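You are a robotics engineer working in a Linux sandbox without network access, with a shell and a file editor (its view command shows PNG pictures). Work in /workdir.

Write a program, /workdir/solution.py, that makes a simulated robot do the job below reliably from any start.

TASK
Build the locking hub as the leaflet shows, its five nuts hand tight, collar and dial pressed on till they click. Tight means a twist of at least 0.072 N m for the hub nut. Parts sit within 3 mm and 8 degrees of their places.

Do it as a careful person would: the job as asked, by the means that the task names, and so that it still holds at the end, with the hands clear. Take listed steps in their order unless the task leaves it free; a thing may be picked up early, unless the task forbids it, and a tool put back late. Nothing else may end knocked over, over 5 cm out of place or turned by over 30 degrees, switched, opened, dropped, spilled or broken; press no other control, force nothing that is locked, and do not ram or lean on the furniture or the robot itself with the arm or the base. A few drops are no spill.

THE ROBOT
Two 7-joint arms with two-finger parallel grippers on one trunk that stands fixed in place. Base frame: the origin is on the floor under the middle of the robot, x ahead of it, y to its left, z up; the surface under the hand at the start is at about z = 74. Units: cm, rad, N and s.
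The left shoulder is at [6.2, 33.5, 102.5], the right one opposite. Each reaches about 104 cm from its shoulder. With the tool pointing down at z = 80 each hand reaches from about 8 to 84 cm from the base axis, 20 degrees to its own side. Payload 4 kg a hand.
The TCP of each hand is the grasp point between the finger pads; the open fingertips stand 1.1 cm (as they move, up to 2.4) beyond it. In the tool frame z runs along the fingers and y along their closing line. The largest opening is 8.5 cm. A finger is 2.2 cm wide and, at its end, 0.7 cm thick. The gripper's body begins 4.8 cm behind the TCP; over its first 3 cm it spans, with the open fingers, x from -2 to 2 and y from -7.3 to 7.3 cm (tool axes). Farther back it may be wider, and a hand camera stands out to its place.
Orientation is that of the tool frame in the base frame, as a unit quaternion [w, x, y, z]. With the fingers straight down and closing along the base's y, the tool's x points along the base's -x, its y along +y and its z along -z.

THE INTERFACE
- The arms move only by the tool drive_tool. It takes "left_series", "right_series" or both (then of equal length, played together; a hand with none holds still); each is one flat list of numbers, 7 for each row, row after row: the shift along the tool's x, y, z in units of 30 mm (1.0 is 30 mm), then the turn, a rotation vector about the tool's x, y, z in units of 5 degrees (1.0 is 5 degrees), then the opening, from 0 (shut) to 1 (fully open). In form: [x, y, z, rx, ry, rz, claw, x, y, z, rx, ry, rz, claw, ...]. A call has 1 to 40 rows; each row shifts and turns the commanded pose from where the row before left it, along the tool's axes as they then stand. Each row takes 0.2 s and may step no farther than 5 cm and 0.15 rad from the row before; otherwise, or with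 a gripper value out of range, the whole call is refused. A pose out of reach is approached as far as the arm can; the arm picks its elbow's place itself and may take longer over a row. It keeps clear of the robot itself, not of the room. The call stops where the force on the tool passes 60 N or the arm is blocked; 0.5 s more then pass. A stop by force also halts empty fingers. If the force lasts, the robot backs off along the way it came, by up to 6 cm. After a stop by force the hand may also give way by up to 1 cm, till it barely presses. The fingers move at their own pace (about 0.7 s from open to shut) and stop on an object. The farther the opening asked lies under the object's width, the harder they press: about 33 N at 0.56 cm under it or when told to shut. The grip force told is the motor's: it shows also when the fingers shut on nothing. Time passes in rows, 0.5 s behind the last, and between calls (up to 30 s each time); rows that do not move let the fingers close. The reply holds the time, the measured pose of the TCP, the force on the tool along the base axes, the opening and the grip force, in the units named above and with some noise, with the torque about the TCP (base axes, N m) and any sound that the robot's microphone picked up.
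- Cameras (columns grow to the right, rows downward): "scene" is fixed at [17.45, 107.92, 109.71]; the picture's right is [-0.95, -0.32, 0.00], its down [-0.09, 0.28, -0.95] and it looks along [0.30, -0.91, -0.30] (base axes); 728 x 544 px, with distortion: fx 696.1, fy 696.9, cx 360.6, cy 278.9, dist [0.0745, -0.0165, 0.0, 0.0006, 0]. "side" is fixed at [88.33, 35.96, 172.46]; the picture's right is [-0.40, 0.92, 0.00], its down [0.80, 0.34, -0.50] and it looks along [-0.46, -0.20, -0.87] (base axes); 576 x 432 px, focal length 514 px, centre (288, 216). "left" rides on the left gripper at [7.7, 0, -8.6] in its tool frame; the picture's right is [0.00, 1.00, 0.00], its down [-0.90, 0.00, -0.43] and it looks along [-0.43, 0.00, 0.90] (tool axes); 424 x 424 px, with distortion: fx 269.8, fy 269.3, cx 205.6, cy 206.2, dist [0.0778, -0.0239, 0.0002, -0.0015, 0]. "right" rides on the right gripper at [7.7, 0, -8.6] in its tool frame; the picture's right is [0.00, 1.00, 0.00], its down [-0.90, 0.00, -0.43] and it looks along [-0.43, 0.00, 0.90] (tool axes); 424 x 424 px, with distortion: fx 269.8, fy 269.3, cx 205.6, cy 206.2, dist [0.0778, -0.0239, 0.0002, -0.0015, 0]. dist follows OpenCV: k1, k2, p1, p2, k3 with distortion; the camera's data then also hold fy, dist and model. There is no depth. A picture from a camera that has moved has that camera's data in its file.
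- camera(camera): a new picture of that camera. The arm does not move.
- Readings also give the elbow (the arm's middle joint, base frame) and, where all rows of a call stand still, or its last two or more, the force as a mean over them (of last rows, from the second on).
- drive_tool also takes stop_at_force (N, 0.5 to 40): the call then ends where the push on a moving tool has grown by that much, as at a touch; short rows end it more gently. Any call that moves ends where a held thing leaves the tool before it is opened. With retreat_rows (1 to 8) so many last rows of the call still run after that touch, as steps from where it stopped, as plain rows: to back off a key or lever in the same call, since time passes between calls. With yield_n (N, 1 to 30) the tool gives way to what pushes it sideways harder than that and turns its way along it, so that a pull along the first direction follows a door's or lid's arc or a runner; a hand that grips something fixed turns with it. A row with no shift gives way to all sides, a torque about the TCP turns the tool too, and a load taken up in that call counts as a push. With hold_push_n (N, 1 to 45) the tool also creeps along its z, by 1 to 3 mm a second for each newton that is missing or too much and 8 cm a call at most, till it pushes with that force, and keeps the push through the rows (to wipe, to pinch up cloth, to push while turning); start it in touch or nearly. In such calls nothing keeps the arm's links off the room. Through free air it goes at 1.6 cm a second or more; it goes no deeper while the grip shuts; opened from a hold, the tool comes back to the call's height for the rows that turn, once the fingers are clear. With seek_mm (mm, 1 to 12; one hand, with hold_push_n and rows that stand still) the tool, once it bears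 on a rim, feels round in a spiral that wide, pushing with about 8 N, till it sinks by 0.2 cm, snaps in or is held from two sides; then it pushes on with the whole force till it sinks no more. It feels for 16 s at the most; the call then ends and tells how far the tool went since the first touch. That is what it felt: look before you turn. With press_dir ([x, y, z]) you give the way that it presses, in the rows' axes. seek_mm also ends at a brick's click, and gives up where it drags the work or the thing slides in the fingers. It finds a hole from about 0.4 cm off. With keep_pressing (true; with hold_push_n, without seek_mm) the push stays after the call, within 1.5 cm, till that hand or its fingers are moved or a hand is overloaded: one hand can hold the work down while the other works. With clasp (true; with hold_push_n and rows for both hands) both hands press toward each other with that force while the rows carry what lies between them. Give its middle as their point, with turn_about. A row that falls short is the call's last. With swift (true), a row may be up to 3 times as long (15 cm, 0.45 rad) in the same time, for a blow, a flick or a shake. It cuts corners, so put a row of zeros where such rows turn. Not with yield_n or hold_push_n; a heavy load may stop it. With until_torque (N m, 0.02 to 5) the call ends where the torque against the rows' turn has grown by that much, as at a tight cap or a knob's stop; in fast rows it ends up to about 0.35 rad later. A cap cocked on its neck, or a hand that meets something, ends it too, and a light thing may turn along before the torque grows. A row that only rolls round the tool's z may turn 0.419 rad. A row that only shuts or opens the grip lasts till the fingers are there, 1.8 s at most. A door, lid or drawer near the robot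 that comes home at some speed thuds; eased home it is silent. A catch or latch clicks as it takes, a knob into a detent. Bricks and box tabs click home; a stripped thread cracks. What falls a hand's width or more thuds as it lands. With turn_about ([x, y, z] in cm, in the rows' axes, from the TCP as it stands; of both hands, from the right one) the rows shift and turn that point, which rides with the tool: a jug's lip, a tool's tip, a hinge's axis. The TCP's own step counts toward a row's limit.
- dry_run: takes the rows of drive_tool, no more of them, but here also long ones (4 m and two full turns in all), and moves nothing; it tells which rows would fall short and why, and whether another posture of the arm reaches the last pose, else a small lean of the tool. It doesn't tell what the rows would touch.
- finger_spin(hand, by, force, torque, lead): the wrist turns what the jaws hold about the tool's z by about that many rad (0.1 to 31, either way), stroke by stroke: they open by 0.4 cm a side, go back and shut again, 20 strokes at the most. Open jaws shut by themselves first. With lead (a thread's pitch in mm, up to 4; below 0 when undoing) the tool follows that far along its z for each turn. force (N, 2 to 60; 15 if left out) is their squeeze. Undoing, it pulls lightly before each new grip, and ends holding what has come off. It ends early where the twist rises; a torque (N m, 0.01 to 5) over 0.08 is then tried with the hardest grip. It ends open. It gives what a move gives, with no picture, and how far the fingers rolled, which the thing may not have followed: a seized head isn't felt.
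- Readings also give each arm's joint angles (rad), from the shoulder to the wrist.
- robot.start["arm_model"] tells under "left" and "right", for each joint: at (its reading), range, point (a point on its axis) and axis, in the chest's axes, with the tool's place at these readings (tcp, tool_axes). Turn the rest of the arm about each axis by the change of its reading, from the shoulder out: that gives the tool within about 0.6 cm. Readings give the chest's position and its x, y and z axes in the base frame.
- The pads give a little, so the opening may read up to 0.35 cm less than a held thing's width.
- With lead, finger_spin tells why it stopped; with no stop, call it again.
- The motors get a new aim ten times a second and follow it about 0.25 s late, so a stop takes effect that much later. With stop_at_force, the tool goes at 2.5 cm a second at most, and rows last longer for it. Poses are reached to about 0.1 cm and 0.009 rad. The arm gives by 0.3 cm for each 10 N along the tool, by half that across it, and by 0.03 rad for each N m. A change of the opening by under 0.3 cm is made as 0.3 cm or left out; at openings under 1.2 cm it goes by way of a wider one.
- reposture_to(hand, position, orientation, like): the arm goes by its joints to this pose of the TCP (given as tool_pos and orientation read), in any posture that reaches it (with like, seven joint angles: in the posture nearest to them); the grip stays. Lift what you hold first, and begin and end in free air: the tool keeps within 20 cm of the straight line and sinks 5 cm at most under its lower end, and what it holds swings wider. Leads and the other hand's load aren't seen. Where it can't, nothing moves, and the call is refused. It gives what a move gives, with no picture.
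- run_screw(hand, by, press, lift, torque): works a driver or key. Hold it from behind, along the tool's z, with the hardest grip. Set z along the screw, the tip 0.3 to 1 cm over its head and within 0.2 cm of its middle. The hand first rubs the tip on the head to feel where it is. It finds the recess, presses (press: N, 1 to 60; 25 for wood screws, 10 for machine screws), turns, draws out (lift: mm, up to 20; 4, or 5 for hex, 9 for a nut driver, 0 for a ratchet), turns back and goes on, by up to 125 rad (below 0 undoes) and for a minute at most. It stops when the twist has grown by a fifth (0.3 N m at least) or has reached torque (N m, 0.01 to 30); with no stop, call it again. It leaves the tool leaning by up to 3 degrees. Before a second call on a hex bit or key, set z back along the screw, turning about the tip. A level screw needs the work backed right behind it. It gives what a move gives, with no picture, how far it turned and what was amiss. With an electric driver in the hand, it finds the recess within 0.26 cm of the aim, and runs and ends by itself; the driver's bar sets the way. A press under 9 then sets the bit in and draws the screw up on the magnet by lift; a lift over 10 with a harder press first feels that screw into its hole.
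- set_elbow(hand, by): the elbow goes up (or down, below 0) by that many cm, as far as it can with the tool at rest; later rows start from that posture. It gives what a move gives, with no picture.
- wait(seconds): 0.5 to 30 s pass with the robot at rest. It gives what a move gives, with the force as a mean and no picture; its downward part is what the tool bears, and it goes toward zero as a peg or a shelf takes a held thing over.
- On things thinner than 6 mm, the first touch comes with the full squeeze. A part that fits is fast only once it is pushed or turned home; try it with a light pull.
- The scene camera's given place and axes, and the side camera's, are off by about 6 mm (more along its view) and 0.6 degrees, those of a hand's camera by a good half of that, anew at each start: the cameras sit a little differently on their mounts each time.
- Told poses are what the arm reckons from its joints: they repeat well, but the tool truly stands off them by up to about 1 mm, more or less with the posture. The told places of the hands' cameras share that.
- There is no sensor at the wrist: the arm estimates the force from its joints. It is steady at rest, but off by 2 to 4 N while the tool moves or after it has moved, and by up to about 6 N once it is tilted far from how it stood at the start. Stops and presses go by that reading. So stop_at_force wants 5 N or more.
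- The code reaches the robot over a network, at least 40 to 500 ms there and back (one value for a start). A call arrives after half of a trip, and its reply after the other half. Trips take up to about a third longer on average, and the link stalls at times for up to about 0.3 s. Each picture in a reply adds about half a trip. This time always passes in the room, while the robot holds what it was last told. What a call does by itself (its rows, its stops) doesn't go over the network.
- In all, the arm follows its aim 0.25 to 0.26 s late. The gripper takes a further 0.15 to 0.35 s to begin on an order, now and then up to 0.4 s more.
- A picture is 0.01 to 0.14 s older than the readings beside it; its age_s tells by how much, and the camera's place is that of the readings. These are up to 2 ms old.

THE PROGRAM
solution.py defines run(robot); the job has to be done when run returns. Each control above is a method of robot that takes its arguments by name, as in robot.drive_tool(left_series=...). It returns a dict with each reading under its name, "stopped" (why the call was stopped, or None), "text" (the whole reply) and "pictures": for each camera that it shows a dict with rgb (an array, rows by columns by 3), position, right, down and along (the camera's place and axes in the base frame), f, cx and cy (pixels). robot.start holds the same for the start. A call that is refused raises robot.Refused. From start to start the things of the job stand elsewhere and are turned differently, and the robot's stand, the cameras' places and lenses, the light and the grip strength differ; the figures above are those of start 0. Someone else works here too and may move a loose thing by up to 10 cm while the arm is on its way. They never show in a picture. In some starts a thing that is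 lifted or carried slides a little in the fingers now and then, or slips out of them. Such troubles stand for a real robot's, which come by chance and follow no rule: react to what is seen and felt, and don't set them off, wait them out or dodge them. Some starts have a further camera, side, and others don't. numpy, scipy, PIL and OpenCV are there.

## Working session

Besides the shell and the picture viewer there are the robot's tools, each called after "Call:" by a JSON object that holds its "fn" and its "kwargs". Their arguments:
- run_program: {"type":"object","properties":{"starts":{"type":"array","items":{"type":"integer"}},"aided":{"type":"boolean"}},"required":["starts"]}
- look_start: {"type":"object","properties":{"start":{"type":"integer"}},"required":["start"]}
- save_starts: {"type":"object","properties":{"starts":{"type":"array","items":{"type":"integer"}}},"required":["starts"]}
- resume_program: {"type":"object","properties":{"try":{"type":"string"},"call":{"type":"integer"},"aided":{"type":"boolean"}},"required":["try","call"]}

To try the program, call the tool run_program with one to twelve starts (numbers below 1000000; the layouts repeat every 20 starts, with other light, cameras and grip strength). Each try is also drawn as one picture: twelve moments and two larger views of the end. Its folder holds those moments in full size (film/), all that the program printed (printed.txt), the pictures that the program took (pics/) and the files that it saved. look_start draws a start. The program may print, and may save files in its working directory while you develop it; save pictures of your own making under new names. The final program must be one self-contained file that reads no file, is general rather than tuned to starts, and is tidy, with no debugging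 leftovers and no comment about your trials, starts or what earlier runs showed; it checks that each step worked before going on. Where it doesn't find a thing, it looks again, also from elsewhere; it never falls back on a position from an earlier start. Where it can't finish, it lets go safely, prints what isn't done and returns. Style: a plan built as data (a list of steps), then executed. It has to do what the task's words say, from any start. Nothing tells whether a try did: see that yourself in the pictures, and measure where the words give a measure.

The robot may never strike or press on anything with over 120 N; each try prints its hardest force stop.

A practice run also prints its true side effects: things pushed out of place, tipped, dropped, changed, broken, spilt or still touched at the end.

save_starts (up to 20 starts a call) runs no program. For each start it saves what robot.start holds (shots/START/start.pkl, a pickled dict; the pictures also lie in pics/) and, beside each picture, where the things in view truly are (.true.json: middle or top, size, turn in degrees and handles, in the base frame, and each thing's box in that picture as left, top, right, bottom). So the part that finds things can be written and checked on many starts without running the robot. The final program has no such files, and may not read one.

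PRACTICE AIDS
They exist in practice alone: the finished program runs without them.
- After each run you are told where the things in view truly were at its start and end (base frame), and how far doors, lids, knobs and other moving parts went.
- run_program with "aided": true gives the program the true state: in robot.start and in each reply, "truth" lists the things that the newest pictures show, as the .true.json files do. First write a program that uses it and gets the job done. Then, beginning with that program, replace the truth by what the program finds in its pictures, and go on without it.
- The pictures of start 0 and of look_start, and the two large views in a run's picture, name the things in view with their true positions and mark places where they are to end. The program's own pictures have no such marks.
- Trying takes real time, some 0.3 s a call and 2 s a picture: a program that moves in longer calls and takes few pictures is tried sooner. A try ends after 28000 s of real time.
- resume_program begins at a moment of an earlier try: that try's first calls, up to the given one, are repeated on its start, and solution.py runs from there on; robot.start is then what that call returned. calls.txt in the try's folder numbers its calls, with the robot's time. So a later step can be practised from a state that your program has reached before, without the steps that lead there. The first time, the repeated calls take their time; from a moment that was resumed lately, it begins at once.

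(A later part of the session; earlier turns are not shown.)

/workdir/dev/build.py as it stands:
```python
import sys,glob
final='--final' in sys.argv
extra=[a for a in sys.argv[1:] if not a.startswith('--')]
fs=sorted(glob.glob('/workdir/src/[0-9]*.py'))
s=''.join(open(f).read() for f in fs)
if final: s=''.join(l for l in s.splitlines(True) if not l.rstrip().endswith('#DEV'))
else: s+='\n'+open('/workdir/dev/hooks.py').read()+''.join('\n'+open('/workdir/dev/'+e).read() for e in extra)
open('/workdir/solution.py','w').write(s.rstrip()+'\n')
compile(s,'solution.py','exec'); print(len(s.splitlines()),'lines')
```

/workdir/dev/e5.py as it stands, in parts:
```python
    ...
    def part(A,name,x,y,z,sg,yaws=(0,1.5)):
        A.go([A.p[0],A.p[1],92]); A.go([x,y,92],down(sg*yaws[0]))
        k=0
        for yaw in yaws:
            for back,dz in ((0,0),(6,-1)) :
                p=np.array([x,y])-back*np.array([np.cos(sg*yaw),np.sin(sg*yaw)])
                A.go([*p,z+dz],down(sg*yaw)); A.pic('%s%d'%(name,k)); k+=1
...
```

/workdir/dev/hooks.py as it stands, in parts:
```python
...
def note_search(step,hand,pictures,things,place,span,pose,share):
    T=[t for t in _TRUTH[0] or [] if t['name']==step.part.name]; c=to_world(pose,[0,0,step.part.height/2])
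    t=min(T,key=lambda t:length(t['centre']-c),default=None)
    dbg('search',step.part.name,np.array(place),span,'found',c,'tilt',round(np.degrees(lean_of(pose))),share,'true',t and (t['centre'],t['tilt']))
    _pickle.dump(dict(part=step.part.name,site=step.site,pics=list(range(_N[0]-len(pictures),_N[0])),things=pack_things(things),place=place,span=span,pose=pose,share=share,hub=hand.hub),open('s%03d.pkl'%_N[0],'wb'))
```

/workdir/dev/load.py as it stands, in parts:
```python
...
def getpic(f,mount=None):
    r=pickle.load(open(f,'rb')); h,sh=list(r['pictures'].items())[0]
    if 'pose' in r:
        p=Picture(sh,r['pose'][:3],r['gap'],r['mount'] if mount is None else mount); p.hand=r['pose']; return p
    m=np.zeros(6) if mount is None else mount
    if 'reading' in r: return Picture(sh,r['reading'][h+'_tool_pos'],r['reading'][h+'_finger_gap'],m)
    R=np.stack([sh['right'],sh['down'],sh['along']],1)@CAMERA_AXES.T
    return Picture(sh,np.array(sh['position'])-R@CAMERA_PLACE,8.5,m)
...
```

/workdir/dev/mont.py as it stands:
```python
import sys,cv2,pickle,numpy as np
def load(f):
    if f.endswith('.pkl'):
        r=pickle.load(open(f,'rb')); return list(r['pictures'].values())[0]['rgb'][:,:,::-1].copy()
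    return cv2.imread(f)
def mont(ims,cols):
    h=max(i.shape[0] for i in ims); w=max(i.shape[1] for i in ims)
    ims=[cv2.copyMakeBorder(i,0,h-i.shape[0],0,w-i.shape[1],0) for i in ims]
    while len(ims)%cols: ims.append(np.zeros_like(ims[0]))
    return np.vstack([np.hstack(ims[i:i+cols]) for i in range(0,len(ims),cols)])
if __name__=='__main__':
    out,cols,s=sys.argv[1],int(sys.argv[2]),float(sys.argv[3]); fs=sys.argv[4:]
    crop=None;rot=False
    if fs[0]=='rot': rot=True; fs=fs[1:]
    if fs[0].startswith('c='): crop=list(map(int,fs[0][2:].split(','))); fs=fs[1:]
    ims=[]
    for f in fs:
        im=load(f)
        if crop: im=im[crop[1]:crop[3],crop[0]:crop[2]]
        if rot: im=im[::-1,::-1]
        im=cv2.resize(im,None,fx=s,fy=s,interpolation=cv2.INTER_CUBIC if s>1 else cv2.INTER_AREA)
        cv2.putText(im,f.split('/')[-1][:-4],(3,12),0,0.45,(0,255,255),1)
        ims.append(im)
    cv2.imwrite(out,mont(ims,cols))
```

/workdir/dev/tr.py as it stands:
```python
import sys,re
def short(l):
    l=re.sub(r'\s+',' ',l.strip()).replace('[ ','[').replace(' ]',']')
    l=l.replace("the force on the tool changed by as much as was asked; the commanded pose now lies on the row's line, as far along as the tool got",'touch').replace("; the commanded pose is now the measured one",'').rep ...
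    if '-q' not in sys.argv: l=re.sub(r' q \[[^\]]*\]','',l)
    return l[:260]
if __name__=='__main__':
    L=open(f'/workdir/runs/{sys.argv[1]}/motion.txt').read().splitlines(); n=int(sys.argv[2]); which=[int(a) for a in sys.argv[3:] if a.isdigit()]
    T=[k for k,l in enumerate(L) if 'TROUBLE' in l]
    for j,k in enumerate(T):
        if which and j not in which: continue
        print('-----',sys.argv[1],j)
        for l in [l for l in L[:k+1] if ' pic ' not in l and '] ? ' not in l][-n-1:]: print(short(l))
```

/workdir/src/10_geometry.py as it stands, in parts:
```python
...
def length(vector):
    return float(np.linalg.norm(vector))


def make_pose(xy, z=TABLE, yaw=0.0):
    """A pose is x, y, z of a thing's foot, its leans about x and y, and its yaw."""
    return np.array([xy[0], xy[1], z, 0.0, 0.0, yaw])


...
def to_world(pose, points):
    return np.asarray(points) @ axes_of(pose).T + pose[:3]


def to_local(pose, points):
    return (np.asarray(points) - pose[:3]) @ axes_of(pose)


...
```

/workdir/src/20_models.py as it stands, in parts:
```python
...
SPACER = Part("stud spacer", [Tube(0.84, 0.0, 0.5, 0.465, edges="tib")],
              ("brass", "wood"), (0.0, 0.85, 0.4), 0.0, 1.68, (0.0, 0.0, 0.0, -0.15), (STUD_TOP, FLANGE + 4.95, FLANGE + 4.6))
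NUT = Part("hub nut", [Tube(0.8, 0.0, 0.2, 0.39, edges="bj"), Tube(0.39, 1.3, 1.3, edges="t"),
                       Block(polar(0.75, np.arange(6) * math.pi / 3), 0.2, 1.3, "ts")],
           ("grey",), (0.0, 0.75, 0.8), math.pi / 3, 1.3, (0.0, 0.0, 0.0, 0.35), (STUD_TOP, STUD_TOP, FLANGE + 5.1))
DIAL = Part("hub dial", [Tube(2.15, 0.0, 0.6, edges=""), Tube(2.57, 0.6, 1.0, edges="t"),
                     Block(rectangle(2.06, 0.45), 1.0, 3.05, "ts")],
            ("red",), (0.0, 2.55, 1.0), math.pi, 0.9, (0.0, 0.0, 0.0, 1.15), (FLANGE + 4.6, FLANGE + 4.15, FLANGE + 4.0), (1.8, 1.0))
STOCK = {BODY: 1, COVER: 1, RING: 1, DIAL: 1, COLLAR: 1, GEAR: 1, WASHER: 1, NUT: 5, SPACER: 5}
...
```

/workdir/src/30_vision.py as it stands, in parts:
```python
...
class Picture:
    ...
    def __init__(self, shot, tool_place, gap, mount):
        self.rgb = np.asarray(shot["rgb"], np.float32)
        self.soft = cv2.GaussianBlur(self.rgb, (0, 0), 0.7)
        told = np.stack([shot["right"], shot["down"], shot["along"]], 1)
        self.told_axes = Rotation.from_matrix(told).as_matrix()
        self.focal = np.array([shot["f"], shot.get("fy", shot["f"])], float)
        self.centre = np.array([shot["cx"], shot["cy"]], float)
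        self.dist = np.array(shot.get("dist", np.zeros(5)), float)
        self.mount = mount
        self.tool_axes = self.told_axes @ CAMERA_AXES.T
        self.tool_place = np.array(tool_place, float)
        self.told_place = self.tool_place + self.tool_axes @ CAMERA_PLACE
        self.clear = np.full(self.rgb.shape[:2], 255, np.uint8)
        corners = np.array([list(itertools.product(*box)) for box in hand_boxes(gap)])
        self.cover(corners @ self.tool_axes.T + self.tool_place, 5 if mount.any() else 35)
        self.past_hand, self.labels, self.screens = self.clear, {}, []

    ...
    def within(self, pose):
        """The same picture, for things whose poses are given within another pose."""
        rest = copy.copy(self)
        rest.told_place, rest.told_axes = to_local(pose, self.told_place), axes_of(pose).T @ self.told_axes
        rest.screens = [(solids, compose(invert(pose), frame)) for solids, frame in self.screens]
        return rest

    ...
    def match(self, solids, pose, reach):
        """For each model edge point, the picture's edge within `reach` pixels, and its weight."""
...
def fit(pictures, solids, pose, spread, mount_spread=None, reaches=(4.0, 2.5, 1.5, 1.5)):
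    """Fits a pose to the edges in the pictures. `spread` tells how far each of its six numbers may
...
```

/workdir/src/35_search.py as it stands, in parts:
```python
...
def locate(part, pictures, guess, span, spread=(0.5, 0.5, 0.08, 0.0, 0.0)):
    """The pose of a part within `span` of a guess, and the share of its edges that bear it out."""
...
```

```bash
cd /workdir/dev && cat > t15.py <<'E'
from load import *
import re,collections
rng=np.random.default_rng(0); P={p.name:p for p in STOCK}
R=collections.defaultdict(list); C=(1,2,3)
def pic(f,c):
    p=getpic(f); m=p.soft.mean(2,keepdims=True); p.soft=m+c*(p.soft-m); return p
for d in sorted(glob.glob('/workdir/runs/016_*')):
    for l in open(d+'/motion.txt'):
        m=re.match(r'# \[(\d+)\] (seen|held|seated) ([a-z ]*)\[([^\]]*)\]',l)
        if not m or m[2]!=sys.argv[1]: continue
        f=f'{d}/p{int(m[1]):03d}.pkl'; r=pickle.load(open(f,'rb')); v=np.array(m[4].split(),float)
        name=m[3].strip() or r['part']; part=P.get(name,DIAL)
        if part in(SPACER,NUT) and rng.random()<.6: continue
        T=[t['centre'] for t in r['truth'] or [] if t['name']==part.name]
        if m[2]=='seen':
            if not T: continue
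            t=np.array(min(T,key=lambda c:length(c[:2]-v[:2])))
            if length(t[:2]-v[:2])>.5: continue
            g=make_pose(t[:2]+rng.normal(0,.25,2),round(v[2]),v[5]); row=[]
            for c in C:
                p=pic(f,c); a,sa=locate(part,[p],g,1.0); _,fs=locate(part,[p],g+[1.2*part.radius+.6,0,0,0,0,0],0.3); row.append((length(a[:2]-t[:2]),sa,fs))
            R[part.name].append(row)
        if m[2]=='held':
            row=[]
            for c in C:
                p=pic(f,c); a,sa=fit([p.within(r['pose'])],part.solids,r['held'],[0.2, 0.1, 0.05, 0.005, 0.04, 0.1 * bool(part.period)])
                t=min([to_local(r['pose'],np.array(x)) for x in T],key=lambda x:length(x-v[:3])) if T else v
                row.append((length(a[:2]-t[:2]),sa,length(a[:2]-v[:2])))
            if row[0][0]<.5: R[part.name].append(row)
for n,r in R.items():
    r=np.array(r)
    for k,c in enumerate(C): print('%-8s'%n[-8:],c,len(r),'err',np.percentile(r[:,k,0],[50,100]).round(3),'share',np.percentile(r[:,k,1],[0,10,50]).round(2),'x',np.percentile(r[:,k,2],[50,100]).round(2))
E
(python t15.py held > /tmp/o1 2>&1 &); python t15.py seen; sleep 5; cat /tmp/o1
```

```text
t washer 1 24 err [0.087 0.157] share [0.67 0.7  0.76] x [0.12 0.2 ]
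t washer 2 24 err [0.08  0.147] share [0.69 0.74 0.81] x [0.13 0.21]
t washer 3 24 err [0.084 0.151] share [0.69 0.72 0.81] x [0.14 0.23]
ive gear 1 26 err [0.079 0.2  ] share [0.55 0.59 0.66] x [0.17 0.31]
ive gear 2 26 err [0.077 0.206] share [0.55 0.58 0.65] x [0.17 0.3 ]
ive gear 3 26 err [0.078 0.2  ] share [0.56 0.58 0.67] x [0.18 0.34]
tch ring 1 24 err [0.092 0.137] share [0.59 0.64 0.71] x [0.08 0.14]
tch ring 2 24 err [0.084 0.13 ] share [0.62 0.68 0.72] x [0.08 0.14]
tch ring 3 24 err [0.082 0.134] share [0.64 0.69 0.73] x [0.09 0.15]
g collar 1 24 err [0.07  0.201] share [0.51 0.62 0.71] x [0.11 0.25]
g collar 2 24 err [0.072 0.201] share [0.56 0.65 0.76] x [0.11 0.28]
g collar 3 24 err [0.074 0.214] share [0.64 0.68 0.78] x [0.11 0.33]
hub body 1 20 err [0.108 0.171] share [0.68 0.7  0.79] x [0.1  0.15]
hub body 2 20 err [0.108 0.168] share [0.68 0.7  0.8 ] x [0.1  0.15]
hub body 3 20 err [0.109 0.169] share [0.69 0.7  0.8 ] x [0.12 0.17]
ub cover 1 20 err [0.065 0.265] share [0.61 0.63 0.69] x [0.12 0.24]
ub cover 2 20 err [0.071 0.264] share [0.63 0.68 0.71] x [0.12 0.29]
ub cover 3 20 err [0.072 0.261] share [0.67 0.69 0.73] x [0.14 0.34]
d spacer 1 36 err [0.079 0.43 ] share [0.42 0.49 0.71] x [0.19 0.44]
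d spacer 2 36 err [0.08  0.221] share [0.53 0.63 0.8 ] x [0.2  0.41]
d spacer 3 36 err [0.082 0.221] share [0.65 0.77 0.85] x [0.21 0.41]
hub nut  1 42 err [0.068 0.186] share [0.56 0.66 0.76] x [0.23 0.6 ]
hub nut  2 42 err [0.069 0.194] share [0.57 0.68 0.78] x [0.23 0.61]
hub nut  3 42 err [0.068 0.195] share [0.6  0.68 0.78] x [0.24 0.63]
t washer 1 36 err [0.072 0.222] share [0.51 0.65 0.75] x [0. 0.]
t washer 2 36 err [0.067 0.228] share [0.49 0.63 0.71] x [0.01 0.13]
t washer 3 36 err [0.067 0.235] share [0.49 0.55 0.68] x [0.01 0.14]
ive gear 1 37 err [0.116 0.269] share [0.47 0.51 0.59] x [0. 0.]
ive gear 2 37 err [0.116 0.276] share [0.49 0.52 0.61] x [0.   0.02]
ive gear 3 37 err [0.113 0.279] share [0.48 0.51 0.61] x [0.   0.14]
tch ring 1 36 err [0.062 0.167] share [0.59 0.64 0.7 ] x [0. 0.]
tch ring 2 36 err [0.064 0.169] share [0.61 0.66 0.71] x [0.01 0.02]
tch ring 3 36 err [0.063 0.17 ] share [0.61 0.65 0.71] x [0.01 0.03]
g collar 1 31 err [0.106 0.217] share [0.59 0.66 0.72] x [0. 0.]
g collar 2 31 err [0.105 0.214] share [0.62 0.69 0.75] x [0. 0.]
g collar 3 31 err [0.106 0.214] share [0.61 0.7  0.77] x [0.   0.01]
hub body 1 28 err [0.07  0.145] share [0.65 0.72 0.77] x [0. 0.]
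hub body 2 28 err [0.068 0.144] share [0.69 0.74 0.79] x [0.   0.01]
hub body 3 28 err [0.067 0.143] share [0.71 0.76 0.8 ] x [0.   0.02]
ub cover 1 28 err [0.08  0.177] share [0.43 0.49 0.57] x [0. 0.]
ub cover 2 28 err [0.072 0.178] share [0.45 0.51 0.58] x [0.   0.13]
ub cover 3 28 err [0.066 0.18 ] share [0.44 0.51 0.61] x [0.   0.14]
d spacer 1 65 err [0.074 0.187] share [0.63 0.7  0.78] x [0. 0.]
d spacer 2 65 err [0.075 0.186] share [0.65 0.71 0.81] x [0.   0.03]
d spacer 3 65 err [0.076 0.184] share [0.6  0.71 0.81] x [0.01 0.07]
hub nut  1 55 err [0.071 0.175] share [0.54 0.63 0.73] x [0. 0.]
hub nut  2 55 err [0.067 0.165] share [0.53 0.62 0.75] x [0.   0.05]
hub nut  3 55 err [0.065 0.165] share [0.46 0.62 0.76] x [0.01 0.07]
hub dial 1 15 err [0.    0.001] share [0.65 0.74 0.81] x [0. 0.]
hub dial 2 15 err [0.013 0.033] share [0.76 0.77 0.85] x [0.01 0.03]
hub dial 3 15 err [0.012 0.049] share [0.78 0.79 0.85] x [0.01 0.05]
```

```bash
cd /workdir && python - <<'E'
s=open('src/30_vision.py').read()
s=s.replace('''        self.soft = cv2.GaussianBlur(self.rgb, (0, 0), 0.7)
''','''        grey = self.rgb.mean(-1, keepdims=True)
        self.soft = cv2.GaussianBlur(grey + 2.5 * (self.rgb - grey), (0, 0), 0.7)  # hues count more than shadows
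''')
open('src/30_vision.py','w').write(s)
s=open('dev/hooks.py').read()
s=s.replace("c=to_world(pose,[0,0,step.part.height/2])","c=to_world(pose,[0,0,step.part.height/2]); _S=1")
open('dev/hooks.py','w').write(s)
E
python dev/build.py
```

```text
1606 lines
```

Call:
{"fn": "run_program", "kwargs": {"starts": [84,85,86,87,88,89], "aided": true}}

```text
start 84: the program ran to its end; ended at 1651 s after 486 calls; force stops 0; side effects: none; picture: runs/019_start84/film.png
truly, at the start (base frame, cm): thrust washer middle [65.9, -16.0, 77.2], turned -87.0 degrees; drive gear middle [43.0, 26.2, 75.2], turned -121.0 degrees; clutch ring middle [46.6, 38.5, 74.7], turned -30.0 degrees; hub body middle [60.2, 30.3, 75.7], turned -80.0 degrees; hub cover middle [65.3, 50.0, 74.6], turned 48.0 degrees; stud spacer middle [59.5, -6.9, 77.2], turned -87.0 degrees; stud spacer middle [59.7, -11.9, 77.2], turned -87.0 degrees; stud spacer middle [59.9, -16.9, 77.2], turned -87.0 degrees; stud spacer middle [65.6, -5.4, 77.2], turned -87.0 degrees; stud spacer middle [65.8, -9.8, 77.2], turned -87.0 degrees; retaining collar middle [41.6, 13.6, 74.4], turned -153.0 degrees; hub nut middle [58.8, 21.5, 74.6], turned -22.0 degrees; hub nut middle [52.8, -27.7, 74.6], turned -70.0 degrees; hub nut middle [64.9, 1.2, 74.6], turned 47.0 degrees; hub nut middle [68.3, 4.7, 74.6], turned 87.0 degrees; hub nut middle [61.0, -23.5, 74.6], turned -76.0 degrees
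truly, at the end (base frame, cm): thrust washer middle [57.5, 11.0, 79.4], turned -123.0 degrees; drive gear middle [57.5, 11.0, 80.8], turned -130.0 degrees; clutch ring middle [57.5, 11.0, 81.3], turned -51.0 degrees; hub body middle [57.5, 11.0, 80.9], turned -90.0 degrees; hub cover middle [57.5, 11.0, 83.2], turned -19.0 degrees; stud spacer middle [53.9, 13.6, 84.0], turned -140.0 degrees; stud spacer middle [53.9, 8.5, 84.0], turned -120.0 degrees; stud spacer middle [58.9, 6.8, 84.0], turned -119.0 degrees; stud spacer middle [58.9, 15.2, 84.0], turned -125.0 degrees; stud spacer middle [61.9, 11.1, 84.0], turned -21.0 degrees; retaining collar middle [57.5, 11.0, 82.4], turned -139.0 degrees; hub nut middle [53.9, 8.4, 84.9], turned 141.0 degrees; hub nut middle [61.9, 11.0, 84.9], turned -58.0 degrees; hub nut middle [58.9, 15.2, 84.9], turned 59.0 degrees; hub nut middle [58.9, 6.8, 84.9], turned -35.0 degrees; hub nut middle [53.9, 13.6, 84.9], turned -95.0 degrees
The hub is built.

start 85: the program ran to its end; ended at 1660 s after 521 calls; force stops 0; side effects: none; picture: runs/019_start85/film.png
truly, at the start (base frame, cm): thrust washer middle [53.9, -21.3, 77.2], turned -96.0 degrees; drive gear middle [60.0, 4.3, 75.2], turned -116.0 degrees; clutch ring middle [39.0, 50.3, 74.7], turned 155.0 degrees; hub body middle [47.5, 23.8, 75.7], turned -68.0 degrees; hub cover middle [54.4, 44.2, 74.6], turned -108.0 degrees; stud spacer middle [49.0, -11.3, 77.2], turned -96.0 degrees; stud spacer middle [48.4, -16.3, 77.2], turned -96.0 degrees; stud spacer middle [47.9, -21.2, 77.2], turned -96.0 degrees; stud spacer middle [55.3, -10.8, 77.2], turned -96.0 degrees; stud spacer middle [54.8, -15.1, 77.2], turned -96.0 degrees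; retaining collar middle [63.1, 29.0, 74.4], turned 9.0 degrees; hub nut middle [31.7, 3.7, 74.6], turned 127.0 degrees; hub nut middle [31.7, -1.8, 74.6], turned -82.0 degrees; hub nut middle [74.8, -22.9, 74.6], turned 173.0 degrees; hub nut middle [62.7, -19.2, 74.6], turned 23.0 degrees; hub nut middle [43.9, -4.6, 74.6], turned 109.0 degrees
truly, at the end (base frame, cm): thrust washer middle [47.5, 6.0, 79.4], turned -59.0 degrees; drive gear middle [47.5, 6.0, 80.8], turned 178.0 degrees; clutch ring middle [47.6, 6.1, 81.3], turned 101.0 degrees; hub body middle [47.5, 6.0, 80.9], turned -90.0 degrees; hub cover middle [47.5, 6.0, 83.2], turned -162.0 degrees; stud spacer middle [43.9, 8.6, 84.0], turned -71.0 degrees; stud spacer middle [48.9, 1.8, 84.0], turned -73.0 degrees; stud spacer middle [44.0, 3.4, 84.0], turned -70.0 degrees; stud spacer middle [48.8, 10.2, 84.0], turned -54.0 degrees; stud spacer middle [51.9, 6.0, 84.0], turned -53.0 degrees; retaining collar middle [47.5, 6.0, 82.4], turned 34.0 degrees; hub nut middle [48.9, 10.2, 84.9], turned 76.0 degrees; hub nut middle [51.9, 6.0, 84.9], turned 127.0 degrees; hub nut middle [48.9, 1.8, 84.9], turned -173.0 degrees; hub nut middle [43.9, 8.6, 84.9], turned 5.0 degrees; hub nut middle [43.9, 3.4, 84.9], turned 14.0 degrees
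clutch ring onto the gear: the clutch ring is not where it was seen
nut onto stud 1, hand tight: the hub nut has slid in the fingers
The hub is built.

start 86: the program ran to its end; ended at 1527 s after 482 calls; force stops 0; side effects: none; picture: runs/019_start86/film.png
truly, at the start (base frame, cm): thrust washer middle [57.2, -28.0, 77.2], turned -90.0 degrees; drive gear middle [32.0, 36.6, 75.2], turned -79.0 degrees; clutch ring middle [36.5, 25.0, 74.7], turned 109.0 degrees; hub body middle [51.2, 16.7, 75.7], turned 54.0 degrees; hub cover middle [58.1, 33.0, 74.6], turned 175.0 degrees; stud spacer middle [51.2, -18.6, 77.2], turned -90.0 degrees; stud spacer middle [51.2, -23.6, 77.2], turned -90.0 degrees; stud spacer middle [51.2, -28.6, 77.2], turned -90.0 degrees; stud spacer middle [57.4, -17.4, 77.2], turned -90.0 degrees; stud spacer middle [57.4, -21.8, 77.2], turned -90.0 degrees; retaining collar middle [43.9, 34.3, 74.4], turned 0.0 degrees; hub nut middle [57.5, 0.0, 74.6], turned -37.0 degrees; hub nut middle [34.2, -2.0, 74.6], turned -90.0 degrees; hub nut middle [62.5, -5.7, 74.6], turned -92.0 degrees; hub nut middle [27.2, 11.3, 74.6], turned -68.0 degrees; hub nut middle [28.3, 3.7, 74.6], turned -54.0 degrees
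truly, at the end (base frame, cm): thrust washer middle [47.5, 1.0, 79.4], turned -57.0 degrees; drive gear middle [47.5, 1.0, 80.8], turned -98.0 degrees; clutch ring middle [47.5, 1.0, 81.3], turned 112.0 degrees; hub body middle [47.5, 1.0, 80.9], turned -18.0 degrees; hub cover middle [47.5, 1.0, 83.2], turned 126.0 degrees; stud spacer middle [48.8, 5.2, 84.0], turned -72.0 degrees; stud spacer middle [51.9, 1.0, 84.0], turned -71.0 degrees; stud spacer middle [48.9, -3.2, 84.0], turned -35.0 degrees; stud spacer middle [44.0, 3.6, 84.0], turned -54.0 degrees; stud spacer middle [43.9, -1.5, 84.0], turned -72.0 degrees; retaining collar middle [47.5, 1.0, 82.4], turned -19.0 degrees; hub nut middle [43.9, -1.6, 84.9], turned -163.0 degrees; hub nut middle [43.9, 3.6, 84.9], turned -176.0 degrees; hub nut middle [51.9, 1.0, 84.9], turned -115.0 degrees; hub nut middle [48.9, 5.2, 84.9], turned -104.0 degrees; hub nut middle [48.9, -3.2, 84.9], turned -101.0 degrees
The hub is built.

start 87: the program ran to its end; ended at 1578 s after 517 calls; force stops 0; side effects: none; picture: runs/019_start87/film.png
truly, at the start (base frame, cm): thrust washer middle [65.6, -27.0, 77.2], turned -72.0 degrees; drive gear middle [37.1, -8.0, 75.2], turned 176.0 degrees; clutch ring middle [36.4, 33.8, 74.7], turned 27.0 degrees; hub body middle [58.5, 41.9, 75.7], turned -79.0 degrees; hub cover middle [35.1, 14.4, 74.6], turned -177.0 degrees; stud spacer middle [56.9, -20.0, 77.2], turned -72.0 degrees; stud spacer middle [58.5, -24.8, 77.2], turned -72.0 degrees; stud spacer middle [60.1, -29.5, 77.2], turned -72.0 degrees; stud spacer middle [62.4, -16.9, 77.2], turned -72.0 degrees; stud spacer middle [63.8, -21.1, 77.2], turned -72.0 degrees; retaining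 collar middle [46.9, 19.5, 74.4], turned 76.0 degrees; hub nut middle [63.1, -8.5, 74.6], turned 138.0 degrees; hub nut middle [57.6, -10.1, 74.6], turned 138.0 degrees; hub nut middle [38.5, -22.7, 74.6], turned 55.0 degrees; hub nut middle [36.6, -31.0, 74.6], turned 4.0 degrees; hub nut middle [42.2, -42.0, 74.6], turned 178.0 degrees
truly, at the end (base frame, cm): thrust washer middle [52.5, 1.0, 79.4], turned -56.0 degrees; drive gear middle [52.5, 1.1, 80.8], turned 149.0 degrees; clutch ring middle [52.4, 1.0, 81.3], turned 7.0 degrees; hub body middle [52.5, 1.1, 80.9], turned -90.0 degrees; hub cover middle [52.5, 1.0, 83.2], turned -162.0 degrees; stud spacer middle [49.0, 3.6, 84.0], turned -34.0 degrees; stud spacer middle [56.9, 1.0, 84.0], turned -72.0 degrees; stud spacer middle [53.8, -3.1, 84.0], turned -36.0 degrees; stud spacer middle [53.8, 5.2, 84.0], turned -73.0 degrees; stud spacer middle [48.9, -1.5, 84.0], turned -72.0 degrees; retaining collar middle [52.5, 1.0, 82.4], turned 80.0 degrees; hub nut middle [53.9, 5.2, 84.9], turned 126.0 degrees; hub nut middle [48.9, -1.6, 84.9], turned -56.0 degrees; hub nut middle [56.9, 1.0, 84.9], turned 66.0 degrees; hub nut middle [53.9, -3.2, 84.9], turned 67.0 degrees; hub nut middle [48.9, 3.6, 84.9], turned 171.0 degrees
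nut onto stud 2, hand tight: the hub nut has left the fingers
The hub is built.

start 88: the program ran to its end; ended at 1731 s after 536 calls; force stops 0; side effects: none; picture: runs/019_start88/film.png
truly, at the start (base frame, cm): thrust washer middle [49.8, -21.2, 77.2], turned -107.0 degrees; drive gear middle [31.5, 21.4, 75.2], turned 85.0 degrees; clutch ring middle [35.4, 4.9, 74.7], turned -75.0 degrees; hub body middle [51.4, 26.6, 75.7], turned -71.0 degrees; hub cover middle [53.3, 51.4, 74.6], turned 164.0 degrees; stud spacer middle [46.8, -10.4, 77.2], turned -107.0 degrees; stud spacer middle [45.4, -15.2, 77.2], turned -107.0 degrees; stud spacer middle [43.9, -20.0, 77.2], turned -107.0 degrees; stud spacer middle [53.1, -11.1, 77.2], turned -107.0 degrees; stud spacer middle [51.8, -15.3, 77.2], turned -107.0 degrees; retaining collar middle [35.2, 54.2, 74.4], turned -159.0 degrees; hub nut middle [27.9, 7.1, 74.6], turned -128.0 degrees; hub nut middle [65.8, 2.1, 74.6], turned 49.0 degrees; hub nut middle [27.8, -17.1, 74.6], turned -163.0 degrees; hub nut middle [27.8, -5.9, 74.6], turned -68.0 degrees; hub nut middle [36.8, -2.0, 74.6], turned -81.0 degrees
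truly, at the end (base frame, cm): thrust washer middle [47.5, 11.1, 79.4], turned -148.0 degrees; drive gear middle [47.5, 11.0, 80.8], turned 99.0 degrees; clutch ring middle [47.5, 11.0, 81.3], turned -14.0 degrees; hub body middle [47.5, 11.1, 80.9], turned -162.0 degrees; hub cover middle [47.4, 11.0, 83.2], turned 126.0 degrees; stud spacer middle [43.9, 8.4, 84.0], turned -120.0 degrees; stud spacer middle [51.9, 11.0, 84.0], turned -107.0 degrees; stud spacer middle [44.0, 13.6, 84.0], turned -139.0 degrees; stud spacer middle [48.9, 15.3, 84.0], turned -109.0 degrees; stud spacer middle [48.9, 6.8, 84.0], turned -123.0 degrees; retaining collar middle [47.5, 11.0, 82.4], turned 147.0 degrees; hub nut middle [48.9, 15.2, 84.9], turned -89.0 degrees; hub nut middle [43.9, 8.4, 84.9], turned 88.0 degrees; hub nut middle [48.9, 6.8, 84.9], turned -176.0 degrees; hub nut middle [43.9, 13.6, 84.9], turned -115.0 degrees; hub nut middle [51.9, 11.0, 84.9], turned -115.0 degrees
thrust washer onto the shaft: the thrust washer has left the fingers
The hub is built.

start 89: the program ran to its end; ended at 1787 s after 555 calls; force stops 0; side effects: none; picture: runs/019_start89/film.png
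truly, at the start (base frame, cm): thrust washer middle [55.8, -23.1, 77.2], turned -68.0 degrees; drive gear middle [55.8, 9.7, 75.2], turned 99.0 degrees; clutch ring middle [51.5, 20.5, 74.7], turned 157.0 degrees; hub body middle [44.0, 32.7, 75.7], turned 93.0 degrees; hub cover middle [29.2, 20.3, 74.6], turned -14.0 degrees; stud spacer middle [46.7, -16.6, 77.2], turned -68.0 degrees; stud spacer middle [48.6, -21.2, 77.2], turned -68.0 degrees; stud spacer middle [50.4, -25.8, 77.2], turned -68.0 degrees; stud spacer middle [52.0, -13.1, 77.2], turned -68.0 degrees; stud spacer middle [53.6, -17.2, 77.2], turned -68.0 degrees; retaining collar middle [22.5, 8.9, 74.4], turned 26.0 degrees; hub nut middle [29.1, -8.3, 74.6], turned 62.0 degrees; hub nut middle [36.2, -28.2, 74.6], turned 158.0 degrees; hub nut middle [35.0, -35.7, 74.6], turned -120.0 degrees; hub nut middle [26.8, -0.4, 74.6], turned 127.0 degrees; hub nut middle [51.3, -34.2, 74.6], turned -28.0 degrees
truly, at the end (base frame, cm): thrust washer middle [42.5, 1.1, 79.4], turned -58.0 degrees; drive gear middle [42.5, 1.0, 80.8], turned 80.0 degrees; clutch ring middle [42.5, 1.0, 81.3], turned 160.0 degrees; hub body middle [42.5, 1.0, 80.9], turned 54.0 degrees; hub cover middle [42.5, 1.0, 83.2], turned -18.0 degrees; stud spacer middle [46.9, 1.0, 84.0], turned 12.0 degrees; stud spacer middle [38.9, -1.6, 84.0], turned -108.0 degrees; stud spacer middle [43.8, -3.1, 84.0], turned 33.0 degrees; stud spacer middle [38.9, 3.7, 84.0], turned -22.0 degrees; stud spacer middle [43.8, 5.2, 84.0], turned -108.0 degrees; retaining collar middle [42.5, 1.0, 82.4], turned 62.0 degrees; hub nut middle [46.9, 1.0, 84.9], turned -54.0 degrees; hub nut middle [43.9, -3.2, 84.9], turned 124.0 degrees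; hub nut middle [43.9, 5.2, 84.9], turned -117.0 degrees; hub nut middle [38.9, 3.6, 84.9], turned 65.0 degrees; hub nut middle [38.9, -1.6, 84.9], turned -54.0 degrees
hub cover over the studs: the hub cover has left the fingers
hub cover over the studs: the hub cover has left the fingers
The hub is built.
```

```bash
cd /workdir && cp -r src src_bak2 && for s in 85 87 88 89; do echo == $s; grep -E "TROUBLE|search|strays|landing|True" runs/019_start$s/motion.txt | sed 's/  */ /g' | cut -c1-220; done; cat dev/st.py | head -40; python dev/tr.py 019_start85 8 1 | cut -c1-200;  python dev/tr.py 019_start89 5 | cut -c1-220
```

```text
== 85
# [17] strays
## call 88 t 168.5 clutch ring onto the gear TROUBLE the clutch ring is not where it was seen
# [36] strays
# [40] search clutch ring [34.571 53.775 73.993] 4.7 found [34.693 53.783 74.7 ] tilt 0 0.729 true ([34.7, 53.8, 74.7], 0)
## call 331 t 550.7 nut onto stud 1, hand tight TROUBLE the hub nut has slid in the fingers
# [98] landing [37.704 -9.352 76.826 -0. 0. -2.487] [37.498 -9.502 74.004 -0.003 0.004 -2.477]
# [104] strays
# [108] search hub nut [37.958 -9.622 74.001] 2.3 found [37.463 -9.442 74.65 ] tilt 0 0.592 true ([37.6, -9.5, 74.6], 0)
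== 87
# [17] strays
## call 387 t 1023.6 nut onto stud 2, hand tight TROUBLE the hub nut has left the fingers
# [110] strays (([ 28.8, -28.1], dtype=float32), 18)
# [114] search hub nut [61.944 -6.425 74. ] 2.3 found [62.05 -6.272 74.65 ] tilt 0 0.638 true ([62.1, -6.3, 74.6], 0)
# [115] grasp right [62.59 -6.214 76.644 -0. 0. -3.087] 1.678 True 1.6
# [116] landing [ 47.067 -15.166 76.71 -0. 0. -2.722] [ 46.5 -15.5 74. -0. 0. 0.553]
# [120] search hub nut [ 46.5 -15.5 74.647] 2.3 found [ 46.495 -15.478 74.65 ] tilt 0 0.681 true ([46.5, -15.5, 74.6], 0)
== 88
# [17] strays
## call 51 t 105.8 thrust washer onto the shaft TROUBLE the thrust washer has left the fingers
# [26] strays
# [30] search thrust washer [47.493 10.963 79. ] 13.0 found [47.451 10.924 79.335] tilt 4 0.0 true ([51.3, -15.9, 77.1], 25)
# [34] search thrust washer [ 48.288 -16.136 74. ] 11.0 found [ 51.349 -15.852 77.093] tilt 25 0.691 true ([51.3, -15.9, 77.1], 25)
# [38] search thrust washer [ 51.349 -15.852 77.093] 2.0 found [ 51.333 -15.866 77.067] tilt 25 0.655 true ([51.3, -15.9, 77.1], 25)
# [38] grasp right [ 51.333 -15.866 78.468 -0. 0. -2.281] 0.489 True 5.2
# [38] landing [ 60.315 -27.509 76.229 -0.022 0.199 -3.031] [ 60.044 -27.495 74.594 0.027 -0.223 -0.814]
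# [42] search thrust washer [ 60. -27.5 74.789] 4.1 found [ 60.162 -27.501 74.2 ] tilt 0 0.837 true ([60.2, -27.5, 74.2], 0)
== 89
# [17] strays (([ 17.8, -25.2], dtype=float32), 314) (([18., 18.], dtype=float32), 63) (([ 17.5, -15. ], dtype=float32), 47) (([18.9, 46.8], dtype=float32), 22) (([ 18.8, -46.2], dtype=float32), 21) (([18. , 22.2], dtype
## call 175 t 320.3 hub cover over the studs TROUBLE the hub cover has left the fingers
# [56] strays (([ 18.8, -46.6], dtype=float32), 33) (([18.8, 46.5], dtype=float32), 9)
# [60] search hub cover [29.385 20.316 73.988] 6.88 found [29.444 20.217 74.6 ] tilt 0 0.809 true ([29.4, 20.2, 74.6], 0)
## call 214 t 421.9 hub cover over the studs TROUBLE the hub cover has left the fingers
# [69] strays (([ 18.7, -48.2], dtype=float32), 75) (([ 18.1, -20.8], dtype=float32), 58) (([ 18. , -15.4], dtype=float32), 48) (([18.8, 47.2], dtype=float32), 39) (([ 18.1, -24.7], dtype=float32), 33) (([18. , 19.5], dt
# [73] search hub cover [33.212 12.296 74.002] 6.88 found [33.026 12.022 75.346] tilt 10 0.777 true ([33.0, 12.0, 75.4], 8)
# [73] grasp left [29.529 10.961 77.016 -0. 0. 1.865] 0.542 True 3.45
# [73] landing [37.099 24.384 76.479 0.026 0.148 2.968] [37.512 28.021 74.221 0.036 -0.02 1.106]
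# [77] search hub cover [37.5 28. 74.821] 6.88 found [37.495 28.035 74.6 ] tilt 0 0.794 true ([37.5, 28.0, 74.6], 0)
import sys,re,glob,numpy as np
from collections import defaultdict
np.set_printoptions(suppress=True,linewidth=200,precision=2)
S=defaultdict(list)
def vec(s): return np.array(s.split(),float)
for f in sorted(sum([glob.glob(f'/workdir/runs/{a}*/motion.txt') for a in sys.argv[1:]],[])):
    step=''; run=f.split('/')[-2]; prev=None
    for l in open(f):
        if l.startswith('## '): step=re.search(r't [\d.]+ (\w+ ?\w*)',l).group(1).replace(' onto','').replace(' tight','').replace(' pressed',''); prev=None; continue
        m=re.match(r'# \[(\d+)\] (held|seated|seen|lowered|miss|touch|hub now|spin)[a-z ]*\[([^\]]*)\](?: \[[^\]]*\])? ?([\d.]+)?',l)
        if m:
            v=vec(m.group(3)); sh=float(m.group(4) or 0); S[m.group(2),step].append((*v,sh))
            if m.group(2)=='held':
                if prev is not None and (np.abs(v-prev)[:3].max()>.07 or np.abs(v-prev)[3:].max()>.03): print('jump',run,m.group(1),step,v-prev,sh)
                prev=v
        if 'seek_mm' in l: print('seek',run,step,l.split('|')[1][:110].strip())
for k in sorted(S):
    a=np.array(S[k])
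    if k[0]=='seen': print(k,len(a),'share',np.percentile(a[:,6],[0,10,50]))
    elif k[0] not in('miss','hub now','spin'): print(k,len(a),'min',a.min(0)[:5],'max',a.max(0)[:5],'share',np.percentile(a[:,6],[0,10,50]))
----- 019_start85 1
c327 t544.9 r pose [31.63 -1.74 78.32 0.004 0.005 -0.789] err [0.09 -0.04 -0.01 0. 0. -0.] gap 1.27 F [-1.3, 1.0, 0.3] 37.9 {} |
# true in hand [-3.786 3.886 -4.392] tilt 0 yaw 3.005
# true in hand [0.247 0.009 -2.768] tilt 1 yaw -0.52
# [97] held [0.23 -0.008 -2.823 0. 0.008 0.013] 0.744 1.27
c329 t547.8 r pose [31.56 -1.79 84.46 0.002 0.006 -0.789] err [-0.07 -0.05 -0.084 -0.002 0.001 0.] gap 1.27 F [-0.4, 0.4, 0.0] 38.1 {} |
c330 t550.7 r pose [51.58 6.12 90. -0. -0.004 -0.014] err [0.01 0.012 0.097 -0. -0.004 -0.003] gap 1.27 F [-1.5, -0.7, 0.1] 37.9 {} |
# true in hand [0.213 -0.117 -2.751] tilt 1 yaw -0.51
# [98] held [0.255 -0.006 -2.823 -0. -0.005 0.01] 0.674 1.27
## call 331 t 550.7 nut onto stud 1, hand tight TROUBLE the hub nut has slid in the fingers
----- 019_start89 0
c172 t316.3 l pose [32.28 18.39 76.49 0. -0.004 1.031] err [0.009 0.026 -0.018 0. -0.004 -0.005] gap 3.45 F [-0.9, 0.7, 2.8] 46.4 {} |
c173 t317.7 l pose [32.27 18.38 78.02 0.001 -0.006 1.031] err [-0.01 -0.01 0.03 0.001 -0.002 0.] gap 3.45 F [-0.9, -0.1, -2.7] 47.1 {} |
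# true in hand [0.058 3.633 -3.203] tilt 1 yaw -1.31
# [50] held [-0.017 3.652 -3.202 -0.006 -0.004 1.547] 0.648 3.45
c175 t320.3 l pose [32.25 18.35 81.84 0. -0.004 1.029] err [-0.02 -0.03 -0.049 -0.001 0.002 -0.002] gap 0.0 F [-0.3, -0.1, 0.1] 29.8 {} | stopped in row 3 (left hand): the held thing left the tool
## call 175 t 320.3 hub cover over the studs TROUBLE the hub cover has left the fingers
----- 019_start89 1
c211 t417.1 l pose [32.42 18.13 77.99 -0.007 0.001 0.988] err [-0.03 0.03 0. -0.002 -0.001 0.] gap 3.45 F [0.1, 0.8, -1.0] 47.0 {} |
# true in hand [-0.005 3.612 -2.478] tilt 0 yaw -1.232
# [63] held [-0.033 3.678 -2.454 -0.001 0.008 1.596] 0.565 3.45
c213 t419.1 l pose [32.45 18.16 81.17 -0.007 0.001 0.988] err [0.03 0.03 0.005 0. 0. 0.] gap 3.45 F [-1.2, 0.4, -2.3] 46.7 {} |
c214 t421.9 l pose [40.87 7.37 88.67 0.005 0.003 0.944] err [-4.542 8.57 -0.862 -0.001 0.007 0.031] gap 0.0 F [-0.6, 1.0, 0.8] 35.9 {} | heard: thud stopped in row 11 (left hand): the held thing left the tool
## call 214 t 421.9 hub cover over the studs TROUBLE the hub cover has left the fingers
```

View /workdir/runs/019_start89/film.png

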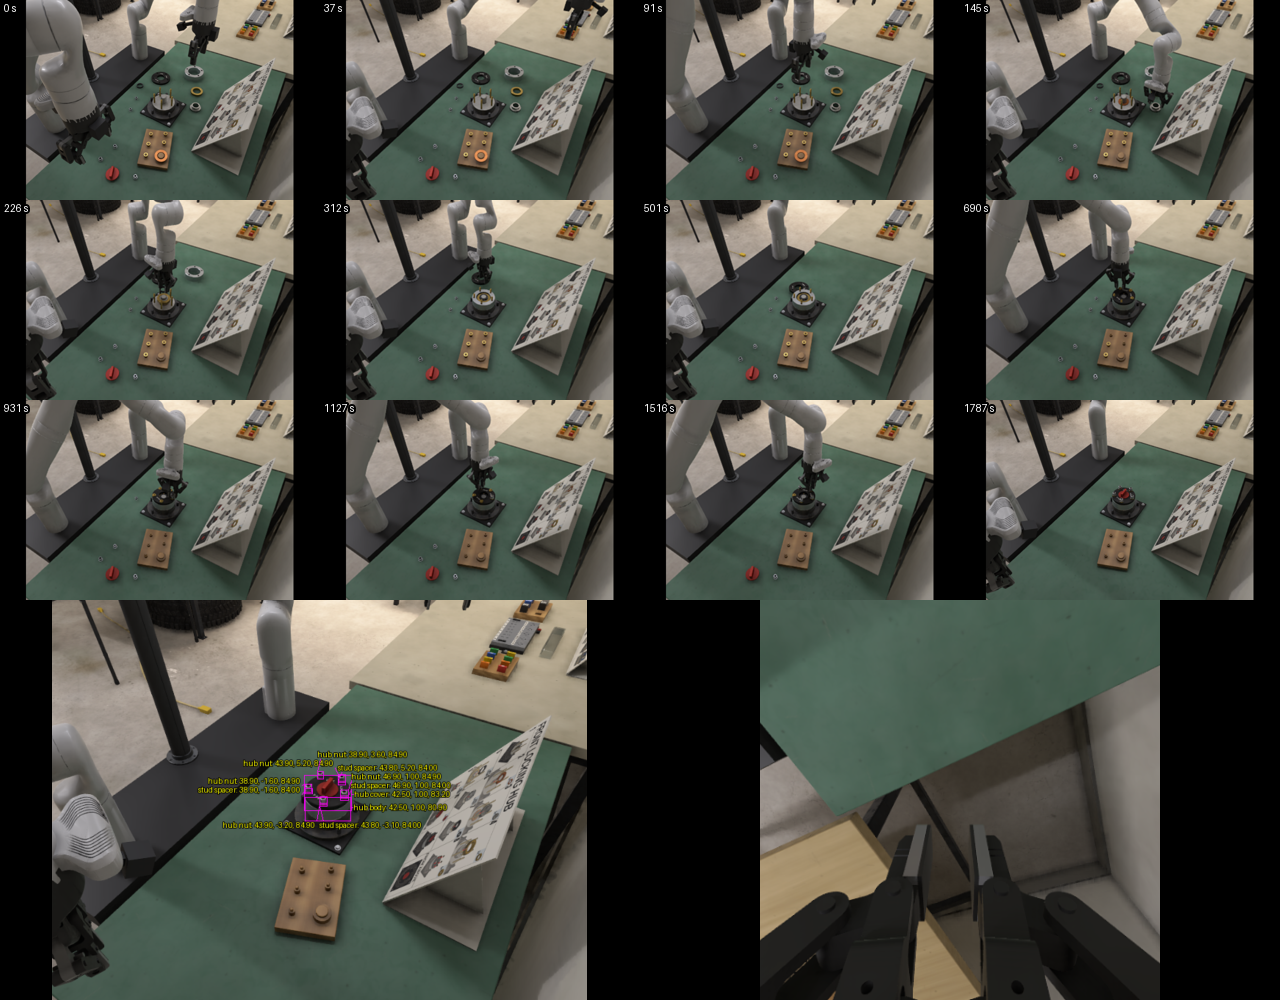

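```bash
cd /workdir && ls pics start0/pics runs/002_start0 runs/003_start0 | head -60; cat dev/truth.py | head -30; python - <<'E'
import json,glob
for f in sorted(glob.glob('/workdir/shots/0/pics/*scene*.true.json'))[:1]:
    T=json.load(open(f))
    print(type(T)); 
    for t in (T if isinstance(T,list) else T.get('things',T)): print(str(t)[:260])
E
```

```text
pics:

runs/002_start0:
a0.pkl
calls.txt
film
film.png
hub0.pkl
hub1.pkl
hub2.pkl
hub3.pkl
leaf0.pkl
leaf1.pkl
leaf2.pkl
leafb0.pkl
leafb1.pkl
leafb2.pkl
part0.pkl
part1.pkl
part2.pkl
part3.pkl
part4.pkl
pics
printed.txt
rpart0.pkl
rpart1.pkl
rpart2.pkl
rpart3.pkl
solution.py

runs/003_start0:
calls.txt
film
film.png
leaf0.pkl
leaf1.pkl
leaf2.pkl
leaf3.pkl
leaf4.pkl
pics
printed.txt
solution.py

start0/pics:
000_left.json
000_left.png
000_right.json
000_right.png
000_scene.json
000_scene.png
000_side.json
000_side.png
import json,glob,pickle
def truth(s):
    out={}
    for f in glob.glob(f'/workdir/shots/{s}/pics/*.true.json'):
        for t in json.load(open(f))['things']:
            out[(t['name'],tuple(t['centre']))]=t
    return list(out.values())
if __name__=='__main__':
    for s in range(20):
        T=truth(s)
        d=pickle.load(open(f'/workdir/shots/{s}/start.pkl','rb'))
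        print(s,'L',d['left_tool_pos'],'R',d['right_tool_pos'],d['chest position'],list(d['pictures']))
        by={}
        for t in T: by.setdefault(t['name'],[]).append(t)
        print('   ',' | '.join(n.split()[-1]+' '+' '.join('(%.0f,%.0f)'%tuple(t['centre'][:2]) for t in v)+(' z%.1f'%v[0]['foot_top_z'][0] if n in('hub nut','thrust washer') else '') for n,v in sorted(by.items())))
<class 'dict'>
{'name': 'thrust washer', 'centre': [55.1, -16.9, 77.2], 'size': [5.2, 5.2, 0.4], 'yaw': -63.0, 'tilt': 0, 'foot_top_z': [77.0, 77.4], 'box': [369, 224, 397, 232]}
{'name': 'drive gear', 'centre': [60.9, 12.1, 75.2], 'size': [5.6, 5.6, 2.4], 'yaw': -173.0, 'tilt': 0, 'foot_top_z': [74.0, 76.4], 'box': [277, 268, 312, 293]}
{'name': 'clutch ring', 'centre': [34.4, 37.8, 74.7], 'size': [6.4, 6.4, 1.4], 'yaw': 159.0, 'tilt': 0, 'foot_top_z': [74.0, 75.4], 'box': [388, 357, 446, 394]}
{'name': 'hub body', 'centre': [55.7, 35.8, 75.7], 'size': [10.7, 10.8, 3.4], 'yaw': 162.0, 'tilt': 0, 'foot_top_z': [74.0, 77.4], 'box': [209, 308, 299, 367]}
{'name': 'hub cover', 'centre': [39.7, 52.8, 74.6], 'size': [10.7, 10.8, 1.2], 'yaw': 25.0, 'tilt': 0, 'foot_top_z': [74.0, 75.2], 'box': [269, 402, 382, 471]}
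{'name': 'stud spacer', 'centre': [45.6, -11.2, 77.2], 'size': [1.7, 1.6, 0.5], 'yaw': -63.0, 'tilt': 0, 'foot_top_z': [77.0, 77.5], 'box': [419, 236, 429, 242]}
{'name': 'stud spacer', 'centre': [47.8, -15.6, 77.2], 'size': [1.7, 1.6, 0.5], 'yaw': -63.0, 'tilt': 0, 'foot_top_z': [77.0, 77.5], 'box': [414, 230, 423, 235]}
{'name': 'stud spacer', 'centre': [50.1, -20.1, 77.2], 'size': [1.7, 1.6, 0.5], 'yaw': -63.0, 'tilt': 0, 'foot_top_z': [77.0, 77.5], 'box': [408, 224, 417, 228]}
{'name': 'stud spacer', 'centre': [50.6, -7.3, 77.2], 'size': [1.7, 1.6, 0.5], 'yaw': -63.0, 'tilt': 0, 'foot_top_z': [77.0, 77.5], 'box': [387, 240, 393, 245]}
{'name': 'stud spacer', 'centre': [52.5, -11.2, 77.2], 'size': [1.7, 1.6, 0.5], 'yaw': -63.0, 'tilt': 0, 'foot_top_z': [77.0, 77.5], 'box': [383, 233, 392, 238]}
{'name': 'retaining collar', 'centre': [40.3, 23.1, 74.4], 'size': [3.8, 3.8, 0.8], 'yaw': -145.0, 'tilt': 0, 'foot_top_z': [74.0, 74.8], 'box': [388, 317, 415, 333]}
{'name': 'hub nut', 'centre': [38.3, -2.9, 74.6], 'size': [1.6, 1.5, 1.3], 'yaw': 174.0, 'tilt': 0, 'foot_top_z': [74.0, 75.3], 'box': [450, 265, 459, 275]}
{'name': 'hub nut', 'centre': [26.9, -15.3, 74.6], 'size': [1.6, 1.5, 1.3], 'yaw': 177.0, 'tilt': 0, 'foot_top_z': [74.0, 75.3], 'box': [527, 252, 537, 262]}
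{'name': 'hub nut', 'centre': [62.5, -8.1, 74.6], 'size': [1.6, 1.5, 1.3], 'yaw': 95.0, 'tilt': 0, 'foot_top_z': [74.0, 75.3], 'box': [326, 245, 334, 254]}
{'name': 'hub nut', 'centre': [38.0, 16.8, 74.6], 'size': [1.6, 1.5, 1.3], 'yaw': -98.0, 'tilt': 0, 'foot_top_z': [74.0, 75.3], 'box': [423, 303, 435, 316]}
{'name': 'hub nut', 'centre': [51.8, -29.3, 74.6], 'size': [1.6, 1.5, 1.3], 'yaw': 157.0, 'tilt': 0, 'foot_top_z': [74.0, 75.3]}
```

```bash
cd /workdir/dev && python - <<'E'
import pickle,cv2,numpy as np
from mont import mont
ims=[]
for k in range(5):
    r=pickle.load(open(f'/workdir/runs/003_start0/leaf{k}.pkl','rb')); sh=list(r['pictures'].values())[0]
    ims.append(cv2.resize(np.asarray(sh['rgb'])[:,:,::-1],None,fx=1.5,fy=1.5,interpolation=cv2.INTER_CUBIC))
cv2.imwrite('a.png',mont(ims,3))
E
```

```text
(no output)
```

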